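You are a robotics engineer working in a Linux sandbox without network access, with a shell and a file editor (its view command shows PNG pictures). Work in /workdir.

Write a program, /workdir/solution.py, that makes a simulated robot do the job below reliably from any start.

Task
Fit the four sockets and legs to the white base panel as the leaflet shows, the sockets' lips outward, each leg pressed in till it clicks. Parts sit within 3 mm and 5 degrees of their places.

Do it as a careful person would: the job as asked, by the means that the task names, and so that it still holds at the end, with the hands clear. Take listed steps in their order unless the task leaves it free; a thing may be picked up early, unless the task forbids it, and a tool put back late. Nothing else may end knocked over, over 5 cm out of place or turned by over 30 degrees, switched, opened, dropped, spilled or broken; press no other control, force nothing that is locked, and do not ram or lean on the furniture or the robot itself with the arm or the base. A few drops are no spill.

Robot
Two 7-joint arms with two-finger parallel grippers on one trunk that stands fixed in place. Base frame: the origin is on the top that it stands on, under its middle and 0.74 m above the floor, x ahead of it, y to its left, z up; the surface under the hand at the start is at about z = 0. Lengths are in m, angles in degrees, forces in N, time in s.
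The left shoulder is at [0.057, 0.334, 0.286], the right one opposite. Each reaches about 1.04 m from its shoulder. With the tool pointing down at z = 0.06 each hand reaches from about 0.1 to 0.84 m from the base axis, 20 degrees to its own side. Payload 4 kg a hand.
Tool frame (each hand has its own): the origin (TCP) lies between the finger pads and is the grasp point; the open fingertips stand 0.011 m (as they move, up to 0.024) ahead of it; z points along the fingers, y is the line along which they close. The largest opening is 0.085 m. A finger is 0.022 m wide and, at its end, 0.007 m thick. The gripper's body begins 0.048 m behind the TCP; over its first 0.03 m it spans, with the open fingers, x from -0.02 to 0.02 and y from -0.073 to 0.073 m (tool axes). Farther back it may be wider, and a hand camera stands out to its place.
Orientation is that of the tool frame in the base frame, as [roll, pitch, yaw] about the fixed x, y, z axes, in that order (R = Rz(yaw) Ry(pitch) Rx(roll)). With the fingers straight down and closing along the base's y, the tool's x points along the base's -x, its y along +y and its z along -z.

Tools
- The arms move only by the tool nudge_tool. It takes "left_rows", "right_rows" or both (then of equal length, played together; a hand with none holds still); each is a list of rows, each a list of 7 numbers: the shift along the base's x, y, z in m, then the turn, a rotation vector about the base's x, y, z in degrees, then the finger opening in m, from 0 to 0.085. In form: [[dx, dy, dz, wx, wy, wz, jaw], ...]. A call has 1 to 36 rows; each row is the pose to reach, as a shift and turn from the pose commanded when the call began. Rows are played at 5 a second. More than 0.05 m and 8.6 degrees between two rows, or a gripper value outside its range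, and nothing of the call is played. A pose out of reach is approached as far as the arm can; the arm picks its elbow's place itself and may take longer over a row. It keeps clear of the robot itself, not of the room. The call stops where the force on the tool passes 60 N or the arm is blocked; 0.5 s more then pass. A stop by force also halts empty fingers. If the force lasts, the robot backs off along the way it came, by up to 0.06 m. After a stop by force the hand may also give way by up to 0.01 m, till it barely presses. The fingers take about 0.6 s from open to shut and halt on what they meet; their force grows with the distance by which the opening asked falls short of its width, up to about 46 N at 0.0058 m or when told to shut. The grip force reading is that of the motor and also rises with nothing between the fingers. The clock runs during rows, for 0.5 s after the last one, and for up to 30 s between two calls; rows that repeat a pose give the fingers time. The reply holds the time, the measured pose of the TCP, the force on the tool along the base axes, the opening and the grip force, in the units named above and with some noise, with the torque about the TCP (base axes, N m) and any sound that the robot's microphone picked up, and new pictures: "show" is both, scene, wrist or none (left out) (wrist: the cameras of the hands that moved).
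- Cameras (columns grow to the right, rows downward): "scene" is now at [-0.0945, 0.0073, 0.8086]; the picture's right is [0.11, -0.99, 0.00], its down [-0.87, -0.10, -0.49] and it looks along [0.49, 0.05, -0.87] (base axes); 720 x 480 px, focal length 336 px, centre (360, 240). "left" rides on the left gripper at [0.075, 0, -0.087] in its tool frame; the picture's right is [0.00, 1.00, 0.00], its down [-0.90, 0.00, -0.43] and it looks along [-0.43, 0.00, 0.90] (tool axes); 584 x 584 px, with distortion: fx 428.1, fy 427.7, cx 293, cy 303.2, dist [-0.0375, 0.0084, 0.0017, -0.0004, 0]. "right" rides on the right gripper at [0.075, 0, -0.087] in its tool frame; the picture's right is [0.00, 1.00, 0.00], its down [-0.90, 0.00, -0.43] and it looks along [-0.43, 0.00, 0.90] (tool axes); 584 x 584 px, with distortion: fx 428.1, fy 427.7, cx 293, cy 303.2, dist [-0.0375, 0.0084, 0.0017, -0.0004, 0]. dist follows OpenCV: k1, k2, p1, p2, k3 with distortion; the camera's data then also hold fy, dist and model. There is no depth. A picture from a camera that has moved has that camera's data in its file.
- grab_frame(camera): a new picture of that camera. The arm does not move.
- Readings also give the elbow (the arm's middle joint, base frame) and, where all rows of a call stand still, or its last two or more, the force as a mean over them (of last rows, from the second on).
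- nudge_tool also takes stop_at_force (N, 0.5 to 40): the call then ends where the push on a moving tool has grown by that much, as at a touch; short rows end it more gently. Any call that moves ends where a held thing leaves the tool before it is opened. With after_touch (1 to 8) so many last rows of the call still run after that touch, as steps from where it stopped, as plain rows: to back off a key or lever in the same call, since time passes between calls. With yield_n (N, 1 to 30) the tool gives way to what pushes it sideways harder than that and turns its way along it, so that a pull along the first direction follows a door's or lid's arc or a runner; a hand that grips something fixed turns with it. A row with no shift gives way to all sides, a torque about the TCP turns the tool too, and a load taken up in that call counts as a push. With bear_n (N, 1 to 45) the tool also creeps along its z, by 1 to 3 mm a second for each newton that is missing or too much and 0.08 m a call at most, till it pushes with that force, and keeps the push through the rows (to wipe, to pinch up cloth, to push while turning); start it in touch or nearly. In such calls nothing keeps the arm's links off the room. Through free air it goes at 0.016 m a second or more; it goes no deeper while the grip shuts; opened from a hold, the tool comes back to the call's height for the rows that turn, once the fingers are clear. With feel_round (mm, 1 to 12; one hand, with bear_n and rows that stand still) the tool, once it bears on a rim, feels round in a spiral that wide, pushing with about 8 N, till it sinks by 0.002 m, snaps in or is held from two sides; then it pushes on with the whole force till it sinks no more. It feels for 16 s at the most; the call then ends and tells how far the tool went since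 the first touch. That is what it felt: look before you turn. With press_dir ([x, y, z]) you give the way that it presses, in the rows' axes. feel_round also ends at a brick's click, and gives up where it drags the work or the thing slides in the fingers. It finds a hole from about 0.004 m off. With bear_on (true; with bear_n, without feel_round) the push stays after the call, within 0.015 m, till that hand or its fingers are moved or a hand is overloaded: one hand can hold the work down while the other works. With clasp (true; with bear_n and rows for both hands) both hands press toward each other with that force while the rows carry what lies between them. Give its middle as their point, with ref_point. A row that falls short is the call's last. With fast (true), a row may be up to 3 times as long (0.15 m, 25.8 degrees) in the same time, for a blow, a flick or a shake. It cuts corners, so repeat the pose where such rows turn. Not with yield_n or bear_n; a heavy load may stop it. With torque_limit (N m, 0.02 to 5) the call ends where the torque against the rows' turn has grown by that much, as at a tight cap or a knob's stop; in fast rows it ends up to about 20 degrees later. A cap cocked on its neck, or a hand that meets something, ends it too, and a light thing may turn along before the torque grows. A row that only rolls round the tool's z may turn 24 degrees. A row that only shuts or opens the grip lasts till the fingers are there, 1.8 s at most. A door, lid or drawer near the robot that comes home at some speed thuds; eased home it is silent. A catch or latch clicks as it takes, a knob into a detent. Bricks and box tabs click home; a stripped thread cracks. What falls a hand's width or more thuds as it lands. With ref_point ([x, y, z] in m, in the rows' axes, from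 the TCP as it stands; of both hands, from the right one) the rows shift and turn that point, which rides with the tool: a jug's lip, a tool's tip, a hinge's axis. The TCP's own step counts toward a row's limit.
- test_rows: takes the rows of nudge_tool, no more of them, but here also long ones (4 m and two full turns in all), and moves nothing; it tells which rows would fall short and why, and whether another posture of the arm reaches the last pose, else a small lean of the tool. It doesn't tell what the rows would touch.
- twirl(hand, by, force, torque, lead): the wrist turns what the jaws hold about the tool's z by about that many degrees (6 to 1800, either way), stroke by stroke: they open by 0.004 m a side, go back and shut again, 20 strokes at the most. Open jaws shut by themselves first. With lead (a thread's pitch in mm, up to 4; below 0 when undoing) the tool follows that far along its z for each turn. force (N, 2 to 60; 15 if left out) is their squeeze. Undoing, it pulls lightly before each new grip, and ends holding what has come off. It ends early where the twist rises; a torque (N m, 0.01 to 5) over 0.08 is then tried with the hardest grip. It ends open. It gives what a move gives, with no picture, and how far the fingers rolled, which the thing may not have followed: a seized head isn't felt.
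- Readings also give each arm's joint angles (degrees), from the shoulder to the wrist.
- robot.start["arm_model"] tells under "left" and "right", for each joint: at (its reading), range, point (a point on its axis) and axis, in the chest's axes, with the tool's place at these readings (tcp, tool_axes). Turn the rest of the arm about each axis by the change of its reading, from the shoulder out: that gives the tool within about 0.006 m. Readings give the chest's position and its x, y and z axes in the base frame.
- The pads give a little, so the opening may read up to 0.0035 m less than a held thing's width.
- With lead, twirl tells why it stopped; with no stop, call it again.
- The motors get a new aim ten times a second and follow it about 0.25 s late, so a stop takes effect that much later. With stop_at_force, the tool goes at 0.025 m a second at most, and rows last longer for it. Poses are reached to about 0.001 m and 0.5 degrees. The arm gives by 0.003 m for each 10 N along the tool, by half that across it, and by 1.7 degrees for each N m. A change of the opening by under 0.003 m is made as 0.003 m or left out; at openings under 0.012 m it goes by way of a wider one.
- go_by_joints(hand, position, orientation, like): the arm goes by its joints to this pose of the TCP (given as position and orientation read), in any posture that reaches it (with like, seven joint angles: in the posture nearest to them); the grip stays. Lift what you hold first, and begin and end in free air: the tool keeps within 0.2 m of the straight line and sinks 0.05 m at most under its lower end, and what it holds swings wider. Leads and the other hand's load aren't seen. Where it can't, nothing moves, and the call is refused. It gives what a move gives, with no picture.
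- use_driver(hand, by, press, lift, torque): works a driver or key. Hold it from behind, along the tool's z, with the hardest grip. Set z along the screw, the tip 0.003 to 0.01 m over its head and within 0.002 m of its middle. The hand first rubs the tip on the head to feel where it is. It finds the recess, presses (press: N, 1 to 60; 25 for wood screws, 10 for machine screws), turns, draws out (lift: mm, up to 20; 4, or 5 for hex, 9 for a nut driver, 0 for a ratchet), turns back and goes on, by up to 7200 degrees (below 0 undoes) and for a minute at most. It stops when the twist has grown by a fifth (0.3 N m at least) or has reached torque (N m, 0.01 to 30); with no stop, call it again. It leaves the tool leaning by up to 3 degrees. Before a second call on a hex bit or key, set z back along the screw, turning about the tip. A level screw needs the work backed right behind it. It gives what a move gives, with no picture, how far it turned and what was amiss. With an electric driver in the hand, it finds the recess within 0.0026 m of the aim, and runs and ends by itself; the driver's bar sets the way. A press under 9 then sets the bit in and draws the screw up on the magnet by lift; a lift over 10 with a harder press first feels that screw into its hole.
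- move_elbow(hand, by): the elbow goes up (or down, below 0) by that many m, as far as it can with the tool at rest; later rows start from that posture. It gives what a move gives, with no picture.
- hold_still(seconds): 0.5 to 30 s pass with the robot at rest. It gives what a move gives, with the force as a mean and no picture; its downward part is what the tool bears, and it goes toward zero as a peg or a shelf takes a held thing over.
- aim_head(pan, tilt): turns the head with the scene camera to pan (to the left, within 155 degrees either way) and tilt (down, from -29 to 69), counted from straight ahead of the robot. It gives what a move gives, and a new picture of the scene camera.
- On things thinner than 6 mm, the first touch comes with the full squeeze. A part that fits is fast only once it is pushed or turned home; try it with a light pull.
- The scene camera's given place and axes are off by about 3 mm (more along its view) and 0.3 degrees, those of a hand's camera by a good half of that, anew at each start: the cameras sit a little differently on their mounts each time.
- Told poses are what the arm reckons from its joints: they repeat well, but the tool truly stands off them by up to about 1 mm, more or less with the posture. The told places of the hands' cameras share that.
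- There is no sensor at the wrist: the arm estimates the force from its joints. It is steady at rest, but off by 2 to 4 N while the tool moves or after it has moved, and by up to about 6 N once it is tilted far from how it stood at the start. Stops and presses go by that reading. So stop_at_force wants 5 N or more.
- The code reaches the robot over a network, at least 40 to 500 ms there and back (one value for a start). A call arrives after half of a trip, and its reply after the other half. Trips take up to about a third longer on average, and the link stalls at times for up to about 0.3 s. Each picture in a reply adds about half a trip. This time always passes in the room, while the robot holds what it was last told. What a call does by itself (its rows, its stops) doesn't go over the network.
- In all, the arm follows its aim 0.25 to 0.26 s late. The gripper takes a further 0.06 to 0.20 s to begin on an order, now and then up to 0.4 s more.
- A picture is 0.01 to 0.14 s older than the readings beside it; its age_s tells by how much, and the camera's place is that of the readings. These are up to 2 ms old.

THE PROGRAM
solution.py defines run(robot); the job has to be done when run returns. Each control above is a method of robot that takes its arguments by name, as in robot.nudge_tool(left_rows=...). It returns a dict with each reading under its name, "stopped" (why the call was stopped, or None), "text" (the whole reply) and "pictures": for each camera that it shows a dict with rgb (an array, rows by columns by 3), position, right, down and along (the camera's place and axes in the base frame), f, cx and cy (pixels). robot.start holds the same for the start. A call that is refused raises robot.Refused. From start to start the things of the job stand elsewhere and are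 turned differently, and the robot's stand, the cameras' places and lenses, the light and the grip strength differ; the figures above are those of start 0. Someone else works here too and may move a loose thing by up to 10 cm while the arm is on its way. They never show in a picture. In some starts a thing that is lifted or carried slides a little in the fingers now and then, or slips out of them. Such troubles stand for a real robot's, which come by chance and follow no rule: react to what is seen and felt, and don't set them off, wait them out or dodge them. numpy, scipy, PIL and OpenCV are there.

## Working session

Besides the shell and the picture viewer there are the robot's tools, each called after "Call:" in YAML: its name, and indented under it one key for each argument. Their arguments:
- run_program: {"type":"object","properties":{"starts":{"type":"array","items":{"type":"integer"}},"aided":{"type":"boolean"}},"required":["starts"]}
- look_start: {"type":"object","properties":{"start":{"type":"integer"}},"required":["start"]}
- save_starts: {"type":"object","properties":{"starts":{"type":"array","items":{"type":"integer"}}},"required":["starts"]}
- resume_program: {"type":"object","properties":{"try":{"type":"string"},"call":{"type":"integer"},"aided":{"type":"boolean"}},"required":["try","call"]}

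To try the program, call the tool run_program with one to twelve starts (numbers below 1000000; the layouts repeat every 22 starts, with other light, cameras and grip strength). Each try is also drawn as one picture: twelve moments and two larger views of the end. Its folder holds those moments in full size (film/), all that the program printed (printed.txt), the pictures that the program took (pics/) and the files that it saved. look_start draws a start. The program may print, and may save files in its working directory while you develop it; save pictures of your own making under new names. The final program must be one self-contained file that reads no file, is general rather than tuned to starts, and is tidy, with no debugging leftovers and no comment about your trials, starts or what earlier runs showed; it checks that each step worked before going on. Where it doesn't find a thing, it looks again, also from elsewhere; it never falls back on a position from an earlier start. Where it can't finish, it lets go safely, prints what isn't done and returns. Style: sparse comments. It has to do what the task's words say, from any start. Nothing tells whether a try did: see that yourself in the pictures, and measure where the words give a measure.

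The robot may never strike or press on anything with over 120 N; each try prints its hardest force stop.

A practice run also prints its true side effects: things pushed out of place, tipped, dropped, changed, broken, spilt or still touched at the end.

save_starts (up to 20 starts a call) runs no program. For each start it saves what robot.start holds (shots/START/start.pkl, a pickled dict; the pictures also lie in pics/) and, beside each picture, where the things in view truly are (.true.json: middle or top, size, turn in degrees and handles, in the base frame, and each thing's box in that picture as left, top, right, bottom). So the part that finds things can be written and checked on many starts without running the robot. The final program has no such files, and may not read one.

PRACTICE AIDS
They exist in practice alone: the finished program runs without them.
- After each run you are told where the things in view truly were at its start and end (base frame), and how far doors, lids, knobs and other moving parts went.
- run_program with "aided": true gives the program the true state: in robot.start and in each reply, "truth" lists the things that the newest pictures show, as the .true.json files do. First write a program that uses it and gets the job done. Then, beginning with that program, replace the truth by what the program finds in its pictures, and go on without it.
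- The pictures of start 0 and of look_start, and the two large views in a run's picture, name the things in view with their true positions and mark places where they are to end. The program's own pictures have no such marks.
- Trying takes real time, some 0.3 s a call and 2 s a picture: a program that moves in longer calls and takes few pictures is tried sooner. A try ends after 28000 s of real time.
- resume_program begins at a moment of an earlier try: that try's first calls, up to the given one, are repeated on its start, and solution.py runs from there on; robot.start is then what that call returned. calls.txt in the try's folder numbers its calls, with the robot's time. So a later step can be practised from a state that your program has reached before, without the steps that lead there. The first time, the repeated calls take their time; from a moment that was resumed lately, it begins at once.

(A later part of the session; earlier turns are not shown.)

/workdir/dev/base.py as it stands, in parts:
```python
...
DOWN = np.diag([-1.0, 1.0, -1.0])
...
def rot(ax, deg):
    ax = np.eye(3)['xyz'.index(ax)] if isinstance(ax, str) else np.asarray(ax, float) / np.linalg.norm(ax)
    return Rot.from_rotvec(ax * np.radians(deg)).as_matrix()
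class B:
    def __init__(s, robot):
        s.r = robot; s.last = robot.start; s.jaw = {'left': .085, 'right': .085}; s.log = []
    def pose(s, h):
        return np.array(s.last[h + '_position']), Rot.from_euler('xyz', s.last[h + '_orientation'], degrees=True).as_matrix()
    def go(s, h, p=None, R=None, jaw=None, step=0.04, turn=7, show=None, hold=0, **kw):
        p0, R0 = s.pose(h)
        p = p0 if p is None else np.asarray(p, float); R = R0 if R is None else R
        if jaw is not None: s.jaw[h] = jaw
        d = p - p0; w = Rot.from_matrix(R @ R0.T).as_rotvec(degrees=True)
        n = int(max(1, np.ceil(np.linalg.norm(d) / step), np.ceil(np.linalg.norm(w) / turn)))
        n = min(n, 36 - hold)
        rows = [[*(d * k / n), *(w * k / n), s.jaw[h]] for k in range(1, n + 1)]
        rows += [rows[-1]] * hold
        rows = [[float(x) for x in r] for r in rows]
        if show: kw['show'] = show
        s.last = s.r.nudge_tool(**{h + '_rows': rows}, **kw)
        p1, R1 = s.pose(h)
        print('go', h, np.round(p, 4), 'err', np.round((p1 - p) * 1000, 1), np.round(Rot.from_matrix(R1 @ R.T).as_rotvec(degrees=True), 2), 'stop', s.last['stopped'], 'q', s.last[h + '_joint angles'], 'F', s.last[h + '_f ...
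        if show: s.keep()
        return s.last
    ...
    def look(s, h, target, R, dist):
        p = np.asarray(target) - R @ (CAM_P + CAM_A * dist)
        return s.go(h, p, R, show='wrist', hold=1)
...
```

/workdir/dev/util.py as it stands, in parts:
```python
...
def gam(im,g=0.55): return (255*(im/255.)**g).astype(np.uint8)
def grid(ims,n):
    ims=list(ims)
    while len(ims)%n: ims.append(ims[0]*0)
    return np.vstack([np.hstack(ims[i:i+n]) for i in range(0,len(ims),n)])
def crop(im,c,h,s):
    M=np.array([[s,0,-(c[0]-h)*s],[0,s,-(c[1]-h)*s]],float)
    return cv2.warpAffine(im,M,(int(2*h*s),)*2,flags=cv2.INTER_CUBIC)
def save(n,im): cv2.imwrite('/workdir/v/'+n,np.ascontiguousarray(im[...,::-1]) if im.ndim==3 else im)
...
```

View /workdir/v/a.png

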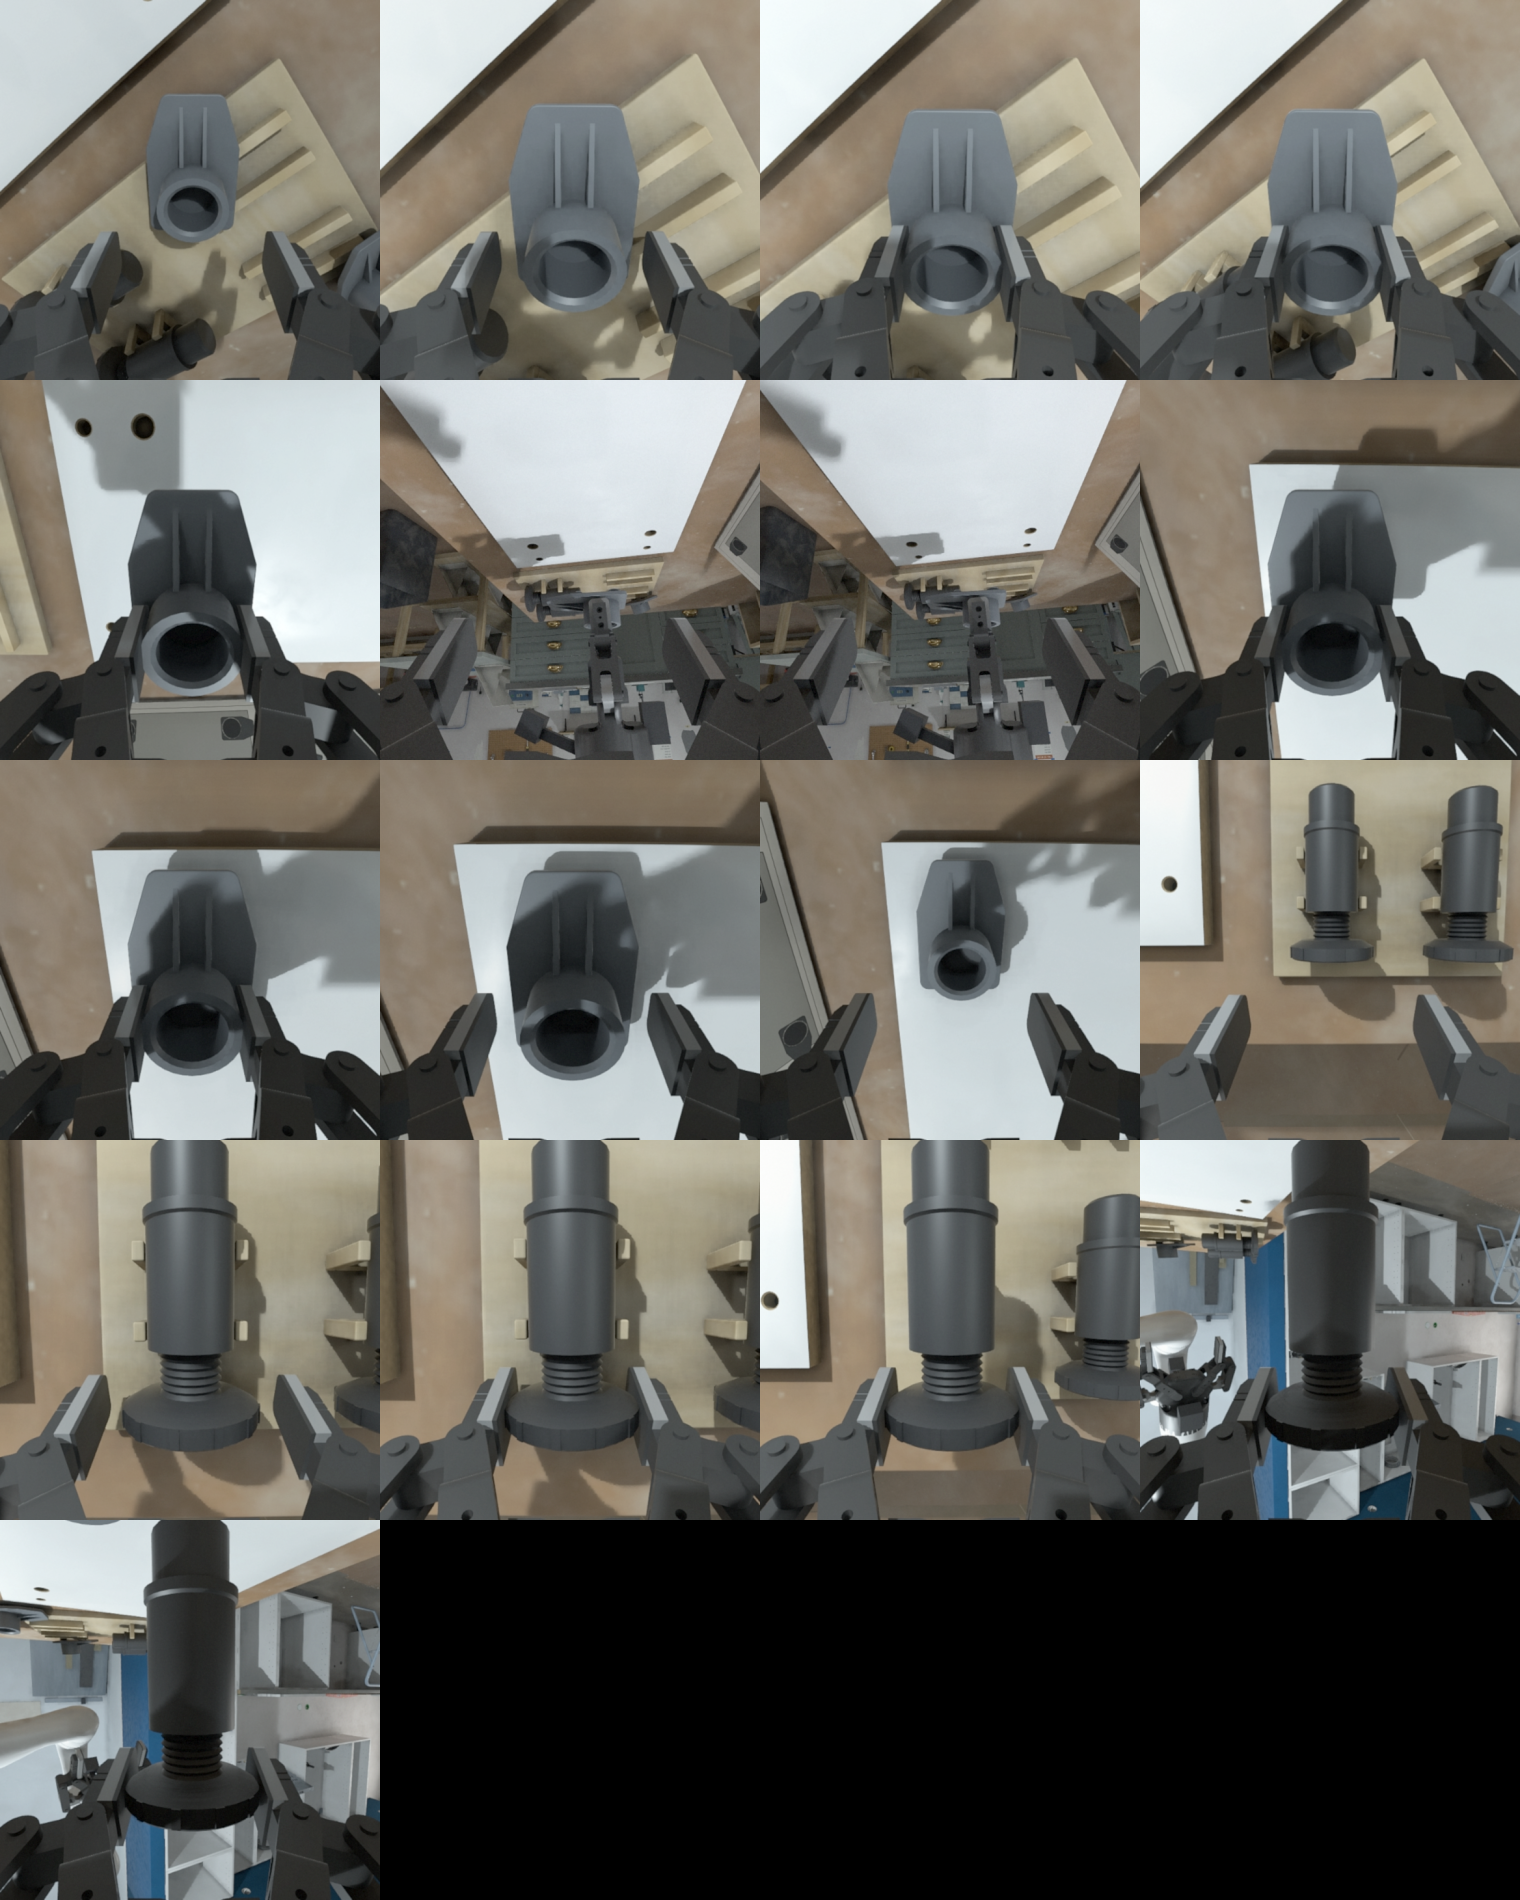

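```bash
cd /workdir
python3 - <<'E'
import sys; sys.path.insert(0,'/workdir/dev')
from util import *
np.set_printoptions(precision=4,suppress=True)
L=pickle.load(open('/workdir/runs/006_start0/log.pkl','rb'))
l=L[5];p=l['pictures']['right']
save('a.png',np.hstack([crop(gam(p['rgb']),(320,350),80,4),crop(gam(p['rgb']),(320,450),160,2)])[::-1,::-1])
for l in L+pickle.load(open('/workdir/runs/005_start0/log.pkl','rb')):
  if 'left' in l['pictures']:
    p=l['pictures']['left']; R=Rot.from_euler('xyz',l['left_orientation'],degrees=True).as_matrix()
    print(R.T@(p['position']-l['left_position']),R.T@p['right'],R.T@p['along'],l['left_finger_gap'],p['age_s'])
E
```

```text
[ 0.0757 -0.0007 -0.0879] [-0.0021  1.      0.0001] [-0.4304 -0.0009  0.9027] 0.0665 0.087
[ 0.0757 -0.0005 -0.0879] [-0.0026  1.      0.001 ] [-0.4298 -0.0019  0.9029] 0.0665 0.08
[ 0.0757 -0.0005 -0.0879] [-0.001   1.      0.0014] [-0.43   -0.0017  0.9028] 0.041 0.071
[ 0.0758 -0.0007 -0.0877] [-0.0019  1.      0.0011] [-0.4302 -0.0017  0.9027] 0.041 0.074
[ 0.0754  0.0009 -0.0877] [-0.0025  1.     -0.0012] [-0.4302  0.      0.9027] 0.041 0.063
[ 0.0745  0.0002 -0.0876] [-0.0011  1.     -0.0003] [-0.4316 -0.0002  0.9021] 0.041 0.072
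[ 0.0744  0.0002 -0.0875] [-0.0017  1.     -0.0003] [-0.4313 -0.0005  0.9022] 0.041 0.077
[ 0.0746  0.0001 -0.0878] [-0.0016  1.      0.0004] [-0.4315 -0.001   0.9022] 0.0703 0.064
[ 0.0741 -0.0001 -0.0877] [-0.0011  1.     -0.0003] [-0.4302 -0.0003  0.9028] 0.0703 0.069
[ 0.0751 -0.0011 -0.0878] [-0.0026  1.     -0.0011] [-0.4304 -0.0001  0.9026] 0.0752 0.062
[ 0.075  -0.0008 -0.0874] [-0.0018  1.     -0.0002] [-0.431  -0.0006  0.9024] 0.0752 0.086
[ 0.0749 -0.0009 -0.0877] [-0.0019  1.      0.0003] [-0.4298 -0.0011  0.9029] 0.0528 0.088
[ 0.0751 -0.0009 -0.0881] [-0.0022  1.      0.0008] [-0.4299 -0.0017  0.9029] 0.0528 0.078
[ 0.0745 -0.0001 -0.0869] [-0.0002  1.      0.0005] [-0.4309 -0.0005  0.9024] 0.0528 0.066
[ 0.0741  0.0002 -0.0868] [-0.0003  1.      0.0028] [-0.4303 -0.0027  0.9027] 0.0528 0.063
[ 0.0751 -0.0009 -0.0876] [-0.0026  1.      0.    ] [-0.4299 -0.0012  0.9029] 0.0851 0.073
[ 0.0746 -0.0009 -0.0878] [-0.0019  1.      0.    ] [-0.43   -0.0008  0.9029] 0.0851 0.08
[ 0.0759 -0.0007 -0.0874] [-0.0016  1.      0.0002] [-0.4295 -0.0009  0.903 ] 0.0851 0.069
[ 0.0754 -0.0004 -0.0879] [-0.001   1.      0.0009] [-0.429  -0.0013  0.9033] 0.0851 0.086
[ 0.075   0.0006 -0.0882] [-0.0023  1.      0.0013] [-0.4287 -0.0023  0.9034] 0.0851 0.065
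[ 0.0761  0.0006 -0.0876] [-0.0009  1.     -0.001 ] [-0.43    0.0005  0.9029] 0.0851 0.081
[ 0.0745  0.0006 -0.0878] [-0.0023  1.      0.0009] [-0.4307 -0.0018  0.9024] 0.0851 0.091
[ 0.0759 -0.0002 -0.0875] [-0.0021  1.0001  0.0006] [-0.4293 -0.0014  0.9031] 0.0851 0.091
[ 0.0762 -0.0005 -0.0876] [-0.001   1.     -0.0011] [-0.4304  0.0005  0.9027] 0.0851 0.093
[ 0.0753 -0.0002 -0.0881] [-0.0012  1.      0.0014] [-0.4298 -0.0017  0.9029] 0.0851 0.08
[ 0.0751 -0.0008 -0.0878] [-0.0015  1.      0.0001] [-0.4305 -0.0008  0.9026] 0.0851 0.065
[ 0.0747 -0.0011 -0.0877] [-0.0004  1.      0.002 ] [-0.4304 -0.0019  0.9026] 0.0851 0.085
[ 0.0755  0.0011 -0.0876] [-0.0027  1.      0.0003] [-0.43   -0.0014  0.9028] 0.0851 0.062
[ 0.076  -0.0002 -0.0873] [-0.0019  1.     -0.0007] [-0.4295 -0.0001  0.9031] 0.0851 0.089
[ 0.0749 -0.001  -0.0878] [-0.0013  1.      0.0001] [-0.4308 -0.0007  0.9025] 0.0851 0.075
[ 0.0753  0.001  -0.0874] [-0.0013  1.     -0.0005] [-0.4303 -0.0002  0.9027] 0.0851 0.064
```

View /workdir/v/a.png

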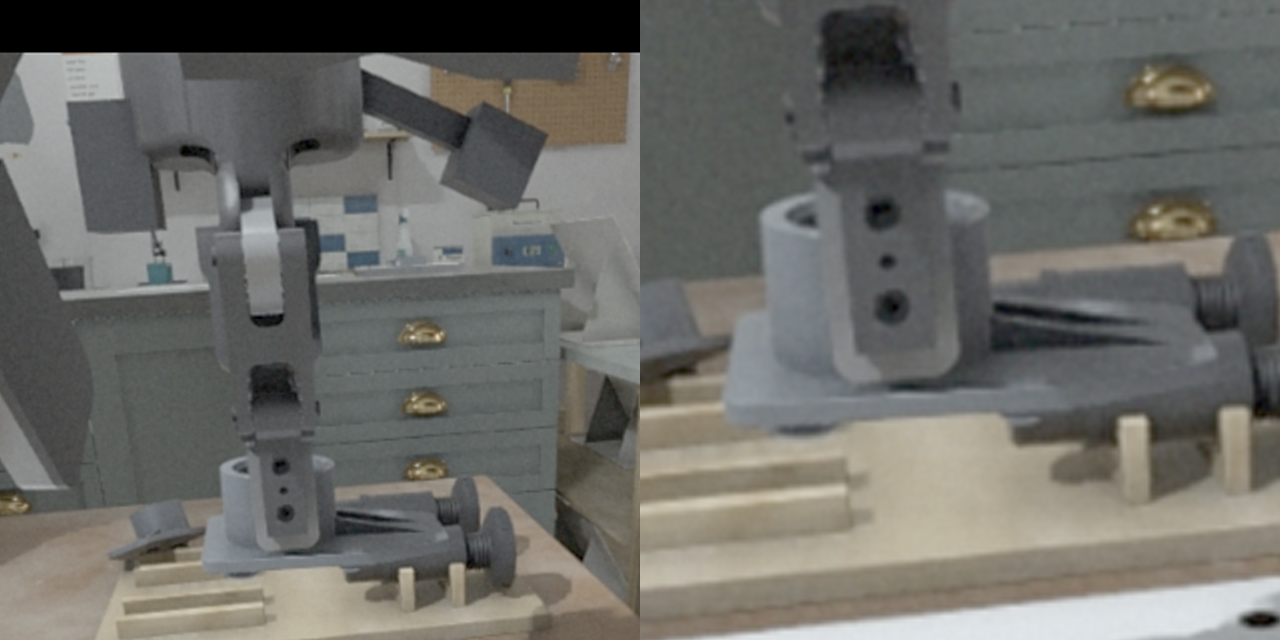

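```bash
cd /workdir && cat > dev/kin.py <<'E'
import numpy as np
from scipy.spatial.transform import Rotation as Rot
class Chain:
    def __init__(s, model, chest, axes):
        A = np.array(axes, float).T
        s.q0 = np.radians(model['at']); s.lo, s.hi = np.radians(model['range']).T
        s.pt = np.array(model['point']) @ A.T + chest
        ax = np.array(model['axis']) @ A.T; s.ax = ax / np.linalg.norm(ax, axis=1)[:, None]
        s.tcp = A @ model['tcp'] + chest; s.R = A @ np.array(model['tool_axes']).T
        s.K = np.array([np.cross(np.eye(3), a) for a in s.ax]); s.K2 = s.K @ s.K
    def fk(s, q):
        d = (q - s.q0)[:, None, None]
        M = np.eye(3) + np.sin(d) * s.K + (1 - np.cos(d)) * s.K2
        R, t = np.eye(3), np.zeros(3); P = np.empty((7, 3)); A = np.empty((7, 3))
        for i in range(7):
            P[i] = R @ s.pt[i] + t; A[i] = R @ s.ax[i]
            R = R @ M[i]; t = P[i] - R @ s.pt[i]
        return R @ s.tcp + t, R @ s.R, P, A
    def ik(s, q, p, R, n=30):
        q = q.copy()
        for _ in range(n):
            p1, R1, P, A = s.fk(q)
            e = np.r_[p - p1, Rot.from_matrix(R @ R1.T).as_rotvec()]
            if np.abs(e).max() < 5e-4: return q
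            J = np.r_[np.cross(A, p1 - P).T, A.T]
            dq = J.T @ np.linalg.solve(J @ J.T + 1e-4 * np.eye(6), e)
            q = np.clip(q + dq * min(1, .3 / np.abs(dq).max()), s.lo, s.hi)
        return None
E
python3 - <<'E'
import sys; sys.path.insert(0,'/workdir/dev')
from util import *; from kin import *; from base import rot,DOWN
np.set_printoptions(precision=1,suppress=True,linewidth=200)
st=pickle.load(open('/workdir/shots/0/start.pkl','rb'))
C={h:Chain(st['arm_model'][h],st['chest position'],st['chest axes']) for h in ('left','right')}
L=pickle.load(open('/workdir/runs/006_start0/log.pkl','rb'))
for l in L[::3]:
  for h in C:
    p,R,_,_=C[h].fk(np.radians(l[h+'_joint angles']))
    R1=Rot.from_euler('xyz',l[h+'_orientation'],degrees=True).as_matrix()
    print(h,(p-l[h+'_position'])*1000,Rot.from_matrix(R@R1.T).as_rotvec(degrees=True))
def follow(c,q,p,R):
    p0,R0,_,_=c.fk(q); w=Rot.from_matrix(R@R0.T).as_rotvec()
    for t in np.linspace(0,1,30):
        q=c.ik(q,p0+(p-p0)*t,Rot.from_rotvec(w*t).as_matrix()@R0)
        if q is None: return None
    return q
c=C['left']; q=c.q0
q=follow(c,q,np.array([.5,.1,.3]),rot('z',90)@DOWN); print(np.degrees(q))
q=follow(c,q,np.array([.5,.05,.3]),rot('z',179)@DOWN); print(np.degrees(q),'real [22.2, 31.5, -19.0, 66.7, 10.1, 83.5, -38.9]')
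for a,b in zip(L,L[1:]):
    q=follow(c,np.radians(a['left_joint angles']),np.array(b['left_position']),Rot.from_euler('xyz',b['left_orientation'],degrees=True).as_matrix())
    print(None if q is None else np.degrees(q),b['left_joint angles'])
E
grep "^go" runs/004_start0/printed.txt | head -3
```

```text
left [-0.2  0.3  0.2] [0.1 0.  0. ]
right [-0.5  0.5  0.2] [ 0.  -0.   0.1]
left [ 0.1 -0.1 -0.1] [-0. -0. -0.]
right [-0.5  0.5  0.3] [ 0.  -0.   0.2]
left [ 0.5  0.1 -0. ] [ 0. -0.  0.]
right [ 0.  -0.   0.4] [ 0.   0.  -0.1]
left [-0.3  0.4 -0. ] [ 0.  0. -0.]
right [-0.3 -0.2  0.3] [-0.1 -0.  -0.1]
left [ 0.2 -0.2  0.5] [-0. -0. -0.]
right [-0.8  0.3  0.1] [-0.1  0.1  0. ]
left [0.1 0.4 0.1] [ 0.1 -0.   0.1]
right [-0.5 -0.4  0.1] [-0.1  0.1 -0.1]
[  4.8  31.7 -40.4  72.4  20.   82.9  46.7]
[ 21.8  31.4 -19.3  67.   10.   83.1 -38.7] real [22.2, 31.5, -19.0, 66.7, 10.1, 83.5, -38.9]
[-18.2  38.6 -36.2 117.8  38.8  36.1  83.3] [-18.2, 38.6, -36.2, 117.9, 38.8, 36.0, 83.4]
[-17.8  38.3 -35.9 118.3  39.1  35.4  82.7] [-17.8, 38.2, -35.9, 118.5, 39.2, 35.3, 82.6]
[-22.2  33.5 -41.7 116.1  33.2  42.5  87.8] [-22.2, 33.5, -41.7, 116.1, 33.2, 42.4, 87.8]
[ 24.2  30.6  -8.3  97.    5.4  52.6 -34.5] [24.6, 30.5, -7.7, 97.0, 5.0, 52.7, -34.1]
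[ 24.5  30.5  -7.7  97.1   5.   52.6 -33.9] [24.5, 30.5, -7.7, 97.0, 5.0, 52.6, -33.9]
[ 24.5  30.5  -7.7  97.    5.   52.6 -33.9] [24.5, 30.5, -7.7, 97.0, 5.0, 52.6, -33.9]
[  43.5   28.3   16.1  117.7  -12.6   35.8 -109.4] [42.7, 28.2, 15.1, 117.7, -12.0, 35.6, -110.1]
[  41.2   31.5   13.4  119.   -13.4   31.  -108.1] [41.2, 31.5, 13.4, 119.0, -13.5, 30.9, -108.0]
[  40.7   33.    13.   118.   -14.    30.7 -107.8] [41.1, 33.1, 13.6, 118.0, -14.6, 30.7, -107.1]
[  44.    24.5   16.9  115.8  -10.8   41.1 -110.5] [44.4, 24.5, 17.3, 115.9, -10.9, 41.1, -110.4]
[  14.6   63.7   37.2   44.7  -29.6   98.9 -169.2] [-8.6, 66.3, -40.5, 42.7, 31.2, 99.0, 162.0]
[-11.8  67.9 -40.1  56.   32.3  86.5 158.5] [-11.7, 67.8, -39.9, 56.0, 32.1, 86.4, 158.6]
[-11.7  67.8 -39.8  55.9  32.   86.4 158.3] [-11.7, 67.9, -39.8, 55.8, 32.0, 86.5, 158.3]
[-11.7  64.1 -40.9  54.6  30.9  90.9 158.9] [-11.6, 64.1, -40.7, 54.6, 30.7, 91.0, 159.0]
None [-63.2, 105.3, -112.2, 129.6, 93.5, 47.0, 175.0]
None [-66.3, 93.0, -88.2, 145.1, 132.4, 27.7, 137.8]
go right [ 0.45 -0.35  0.3 ] err [-0.2 -0.4 -0.1] [0.1 0.  0. ] stop None q [-51.2, 26.8, -71.7, 92.6, 25.8, 79.4, 156.5] F [-1.9, 0.8, 1.6] gap 0.0851 t 1.6
go left [0.5 0.1 0.3] err [ 0.1  0.4 -0.6] [0.1 0.2 0.1] stop None q [5.3, 31.6, -39.4, 72.2, 19.5, 83.0, 47.1] F [1.9, 0.0, -1.6] gap 0.0851 t 4.9
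go left [0.5  0.05 0.3 ] err [-0.1 -0.4  0.6] [ 0.3 -0.   0.1] stop None q [22.2, 31.5, -19.0, 66.7, 10.1, 83.5, -38.9] F [1.4, 0.8, 0.6] gap 0.0851 t 8.2
```

```bash
cd /workdir
python3 - <<'E'
import re
s=open('/workdir/dev/base.py').read()
s=s.replace("s.log = []","s.log = []; s.cmd = {h: s.pose(h) for h in s.jaw}")
s=s.replace("p0, R0 = s.pose(h)\n        p = p0","p0, R0 = s.cmd[h]\n        p = p0")
s=s.replace("        p1, R1 = s.pose(h)\n","        p1, R1 = s.pose(h)\n        s.cmd[h] = (p1, R1) if s.last['stopped'] or 'out of reach' in s.last['text'] or 'bear_n' in kw else (p, R)\n")
s=s.replace("'stop', s.last['stopped'], 'q', s.last[h + '_joint angles'],","'q', np.round(s.last[h + '_joint angles']).astype(int),").replace("'t', s.last['clock'])","'T', s.last[h + '_torque'], 't', s.last['clock'], [l for l in s.last['text'].split('\\n') if not l.startswith(('left_', 'right_', 'chest', 'head', 'clock', 'left joints', 'right joints', 'pictures'))], [k for k in s.last if k not in s.r.start and 'allow' not in k])")
open('/workdir/dev/base.py','w').write(s)
E
cat dev/base.py > solution.py; cat >> solution.py <<'E'
def run(robot):
    b = B(robot)
    b.go('right', [0.45, -0.3, 0.3], rot('z', -90) @ DOWN)
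    R = rot('z', 52) @ DOWN
    b.go('left', [0.4322, 0.2807, 0.11], R, jaw=0.066)
    b.go('left', [0.4322, 0.2807, 0.055], R, step=.015)
    b.go('left', jaw=0.0, hold=4)
    b.go('left', [0.4322, 0.2807, 0.1], R, step=.015)
    b.go('left', [0.46, 0.1, 0.15], rot('z', 180) @ DOWN)
    R = rot('x', -70) @ rot('z', 180) @ DOWN
    b.go('left', [0.45, 0.05, 0.12], R, show='wrist')
    c = np.array([0.45, 0.05, 0.12]) + R @ [0.01, 0, 0.035]
    for a in (5, -10, -30):
        b.look('right', c, rot('z', -90) @ rot('y', 50 - a) @ DOWN, 0.19)
    b.go('right', [0.45, -0.3, 0.3], rot('z', -90) @ DOWN)
    b.go('left', [0.46, 0.1, 0.15], rot('z', 180) @ DOWN)
    R = rot('z', 270) @ DOWN
    b.go('left', [0.38, 0.149, 0.09], R, show='wrist')
    b.go('left', [0.38, 0.149, 0.064], R, step=.015, show='wrist')
    for z in (0.06, 0.058, 0.056, 0.054, 0.051, 0.048, 0.045):
        b.go('left', [0.38, 0.149, z], R, step=.002)
        if b.last['left_ft_force'][2] > 12: break
    b.go('left', bear_n=25, feel_round=4, hold=5)
    b.go('left', None, R, jaw=.07, hold=3, show='wrist')
    print([t for t in b.last['truth'] if 'socket' in t['name']])
    b.go('left', [0.38, 0.149, 0.12], R, show='wrist')
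    b.go('left', [0.5, 0.2, 0.2], rot('z', 180) @ DOWN)
    R = rot('y', 20) @ rot('z', 180) @ DOWN
    F = np.array([0.5985, 0.295, 0.041])
    b.go('left', F - R[:, 2] * .08, R, jaw=.075, show='wrist')
    b.go('left', F, R, step=.015, show='wrist')
    b.go('left', F, R, jaw=0, hold=4, show='wrist')
    b.go('left', F + [0, 0, .05], R, step=.015, show='wrist')
    R2 = rot('z', -90) @ rot('y', -90) @ R
    b.go('left', [0.5, 0.2, 0.2], R2, show='both')
    b.go('left', [0.38, 0.149, 0.17], R2, show='both')
    b.go('left', [0.38, 0.149, 0.154], R2, step=.01, show='both')
    for z in (.148, .144, .14, .136, .132, .128, .125, .122, .119, .116):
        b.go('left', [0.38, 0.149, z], R2, step=.002)
        if b.last['left_ft_force'][2] > (15 if z > .138 else 42): break
    b.go('left', show='both')
    print([t for t in b.last['truth'] if 'socket' in t['name'] or 'plinth' in t['name']])
    b.save()
E
```

```text
(no output)
```

Call:
run_program:
  starts: [0]
  aided: true

```text
start 0: the program ran to its end; ended at 84 s after 34 calls; force stops 0; side effects: lg leg2 is still touched; picture: runs/007_start0/film.png
truly, at the start (base frame, m): cabinet base panel middle [0.465, 0.0, 0.009], turned 90.0 degrees; leg socket middle [0.46, -0.445, 0.034], turned 35.0 degrees; leg socket middle [0.346, -0.291, 0.021], turned 19.0 degrees; leg socket middle [0.422, 0.269, 0.035], turned -128.0 degrees; leg socket middle [0.364, 0.43, 0.03], turned -111.0 degrees; plinth leg middle [0.579, -0.383, 0.041], turned 103.0 degrees; plinth leg middle [0.558, -0.296, 0.041], turned 103.0 degrees; plinth leg middle [0.55, 0.295, 0.041], turned 90.0 degrees; plinth leg middle [0.55, 0.385, 0.041], turned 90.0 degrees; leg parts board middle [0.5, -0.356,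 0.02], turned 103.0 degrees; leg parts board middle [0.48, 0.34, 0.02], turned 90.0 degrees; leg leaflet middle [0.172, 0.011, 0.133], turned 92.0 degrees
truly, at the end (base frame, m): cabinet base panel middle [0.464, 0.0, 0.009], turned 90.0 degrees; leg socket middle [0.46, -0.445, 0.034], turned 35.0 degrees; leg socket middle [0.346, -0.291, 0.021], turned 19.0 degrees; leg socket middle [0.378, 0.167, 0.028], turned 90.0 degrees; leg socket middle [0.364, 0.43, 0.03], turned -111.0 degrees; plinth leg middle [0.579, -0.383, 0.041], turned 103.0 degrees; plinth leg middle [0.558, -0.296, 0.041], turned 103.0 degrees; plinth leg middle [0.377, 0.154, 0.101], turned 0.0 degrees; plinth leg middle [0.55, 0.385, 0.041], turned 90.0 degrees; leg leaflet middle [0.172, 0.011, 0.133], turned 92.0 degrees; leg parts board middle [0.48, 0.34, 0.02], turned 90.0 degrees; leg parts board middle [0.5, -0.356, 0.02], turned 103.0 degrees
0.041 ] err [-1.7  0.8 -3.3] [-0.  -0.3 -0.8] q [ 3 62  0 58 -1 80 -2] F [1.2, 0.6, 1.1] gap 0.0752 T [-0.09, 0.14, -0.01] t 69.7 [] []
go left [0.5985 0.295  0.041 ] err [-1.3  1.1 -3.8] [-0.  -0.3 -0.8] q [ 3 62  0 58 -1 80 -2] F [1.3, 1.0, 1.0] gap 0.0528 T [-0.11, 0.17, -0.01] t 71.7 [] ['left_mean force', 'right_mean force']
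go left [0.5985 0.295  0.091 ] err [-1.7  1.3 -3.6] [-0.  -0.3 -0.8] q [ 3 58  0 57 -1 85 -2] F [0.2, 0.1, -0.6] gap 0.0528 T [0.03, 0.12, -0.1] t 73.3 [] []
go left [0.5 0.2 0.2] err [-1.7  2.3 -3. ] [-0.52 -0.77 -0.14] q [-56  69 -64 101 -16  50 112] F [-0.2, 2.0, -1.1] gap 0.0528 T [-0.14, 0.07, -0.02] t 77.8 [] []
go left [0.38  0.149 0.17 ] err [-2.4  0.9 -2.9] [-0.51 -0.73 -0.23] q [-61  72 -66 126 -16  28 118] F [1.8, 1.1, 0.2] gap 0.0528 T [0.24, 0.15, -0.24] t 79.5 [] []
go left [0.38  0.149 0.154] err [-1.6  1.3 -4. ] [-0.31 -0.71 -0.32] q [-60  74 -64 126 -15  27 119] F [0.9, 1.2, 0.3] gap 0.0528 T [0.28, 0.04, -0.02] t 80.9 [] []
go left [0.38  0.149 0.148] err [-2.3  0.6  1.5] [ 0.17 -1.04 -0.48] q [-60  74 -64 126 -15  27 119] F [1.7, 1.1, 15.1] gap 0.0528 T [0.58, -0.07, -0.06] t 82.6 [] []
go left [0.38  0.149 0.148] err [-2.3  0.6  1.5] [ 0.07 -1.03 -0.48] q [-60  74 -64 126 -15  27 119] F [1.7, 0.9, 15.2] gap 0.0528 T [0.59, -0.08, -0.07] t 83.5 [] ['left_mean force', 'right_mean force']
[{'name': 'leg socket', 'centre': [0.46, -0.445, 0.034], 'size': [0.091, 0.058, 0.042], 'yaw': 35.0, 'tilt': 13, 'foot_top_z': [0.007, 0.062]}, {'name': 'leg socket', 'centre': [0.346, -0.291, 0.021], 'size': [0.091, 0.058, 0.042], 'yaw': 19.0, 'tilt': 5, 'foot_top_z': [-0.002, 0.045]}, {'name': 'leg socket', 'centre': [0.378, 0.167, 0.028], 'size': [0.091, 0.058, 0.042], 'yaw': 90.0, 'tilt': 0, 'foot_top_z': [0.007, 0.049]}, {'name': 'leg socket', 'centre': [0.364, 0.43, 0.03], 'size': [0.091, 0.058, 0.042], 'yaw': -111.0, 'tilt': 26, 'foot_top_z': [-0.011, 0.071]}, {'name': 'plinth leg', 'centre': [0.579, -0.383, 0.041], 'size': [0.053, 0.053, 0.105], 'yaw': 103.0, 'tilt': 91, 'foot_top_z': [0.014, 0.069]}, {'name': 'plinth leg', 'centre': [0.558, -0.296, 0.041], 'size':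 [0.053, 0.053, 0.105], 'yaw': 103.0, 'tilt': 91, 'foot_top_z': [0.014, 0.069]}, {'name': 'plinth leg', 'centre': [0.377, 0.154, 0.101], 'size': [0.053, 0.053, 0.105], 'yaw': 0.0, 'tilt': 2, 'foot_top_z': [0.047, 0.155]}, {'name': 'plinth leg', 'centre': [0.55, 0.385, 0.041], 'size': [0.053, 0.053, 0.105], 'yaw': 90.0, 'tilt': 91, 'foot_top_z': [0.014, 0.069]}]
```

```bash
cd /workdir && cut -c1-420 runs/007_start0/printed.txt | sed -n '13,22p'; python3 - <<'E'
import sys; sys.path.insert(0,'/workdir/dev')
from util import *
L=pickle.load(open('/workdir/runs/007_start0/log.pkl','rb'))
P=[p for l in L for k,p in l['pictures'].items() if k!='scene']
print(len(P))
save('a.png',grid([cv2.resize(gam(P[i]['rgb'],.7),(440,440),interpolation=cv2.INTER_AREA) for i in (1,2,3,6,7,8,11,13,15)],3))
E
```

```text
go left [0.38  0.149 0.09 ] err [-0.4  0.7 -0.1] [-0.1 -0.1 -0.3] q [  42   27   17  120  -14   35 -105] F [0.6, 0.4, -1.3] gap 0.041 T [0.19, 0.07, 0.06] t 33.5 [] []
go left [0.38  0.149 0.064] err [-0.4  0.4  0. ] [-0.1 -0.1  0.1] q [  40   31   15  121  -16   30 -104] F [1.2, 0.2, -0.3] gap 0.041 T [0.01, 0.13, -0.11] t 34.7 [] []
go left [0.38  0.149 0.06 ] err [0.1 0.2 0. ] [-0.1 -0.1  0.2] q [  40   31   15  121  -16   29 -104] F [0.4, 1.0, -0.1] gap 0.041 T [-0.05, 0.03, -0.19] t 36.1 [] []
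go left [0.38  0.149 0.058] err [ 0.1  0.3 -0.4] [-0.1 -0.1  0.2] q [  40   32   15  121  -16   29 -104] F [0.2, 0.7, -0.8] gap 0.041 T [0.03, 0.05, -0.16] t 37.0 [] []
go left [0.38  0.149 0.056] err [0.1 0.7 0.8] [ 0.  -0.1  0.2] q [  40   32   15  121  -16   29 -104] F [-0.2, 1.5, 1.1] gap 0.041 T [0.22, 0.0, -0.16] t 38.1 [] []
go left [0.38  0.149 0.054] err [-0.4  1.2 -0.2] [0.1 0.  0.3] q [  40   32   15  121  -16   28 -104] F [-0.2, 2.8, 1.1] gap 0.041 T [0.22, -0.01, -0.1] t 39.2 [] []
go left [0.38  0.149 0.051] err [-0.5  1.1  0. ] [0.1 0.  0.3] q [  40   33   14  121  -16   28 -103] F [0.4, 2.8, -0.3] gap 0.041 T [0.23, 0.04, -0.04] t 40.3 [] []
go left [0.38  0.149 0.048] err [-0.2  1.3 -0.4] [ 0.1 -0.1  0.3] q [  40   33   14  121  -17   27 -103] F [0.0, 4.2, 0.4] gap 0.041 T [0.01, 0.01, -0.02] t 41.4 [] []
go left [0.38  0.149 0.045] err [0.  1.3 2.3] [0.1 0.  0.3] q [  40   33   14  121  -17   27 -103] F [0.2, 4.8, 5.8] gap 0.041 T [0.4, 0.2, -0.14] t 42.5 [] []
go left [0.38  0.149 0.045] err [-2.   2.   1.6] [-0.3 -0.   0.4] q [  39   33   14  122  -18   27 -102] F [0.3, 2.2, 10.8] gap 0.041 T [-0.56, 0.44, 0.03] t 59.4 ['the left tool went since the first touch: [-0.0018, 0.0007, -0.0008]'] ['left_mean force', 'right_mean force', 'the left tool went since the first touch']
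16
```

View /workdir/v/a.png

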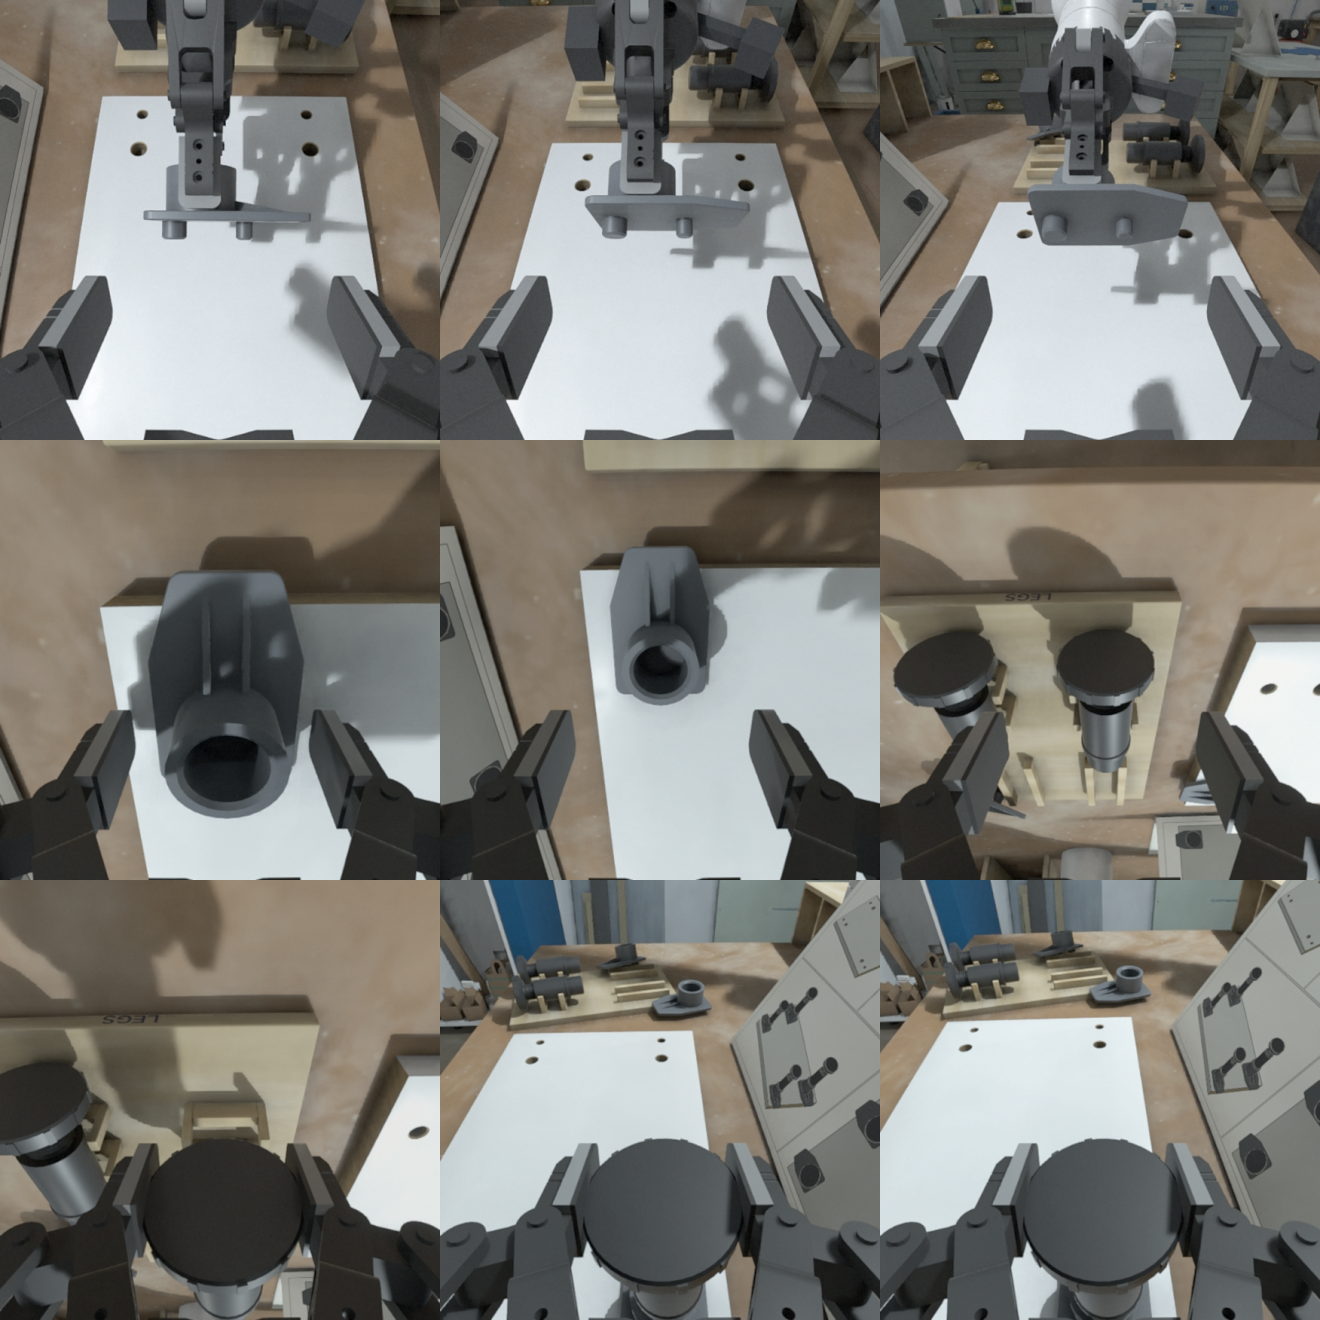

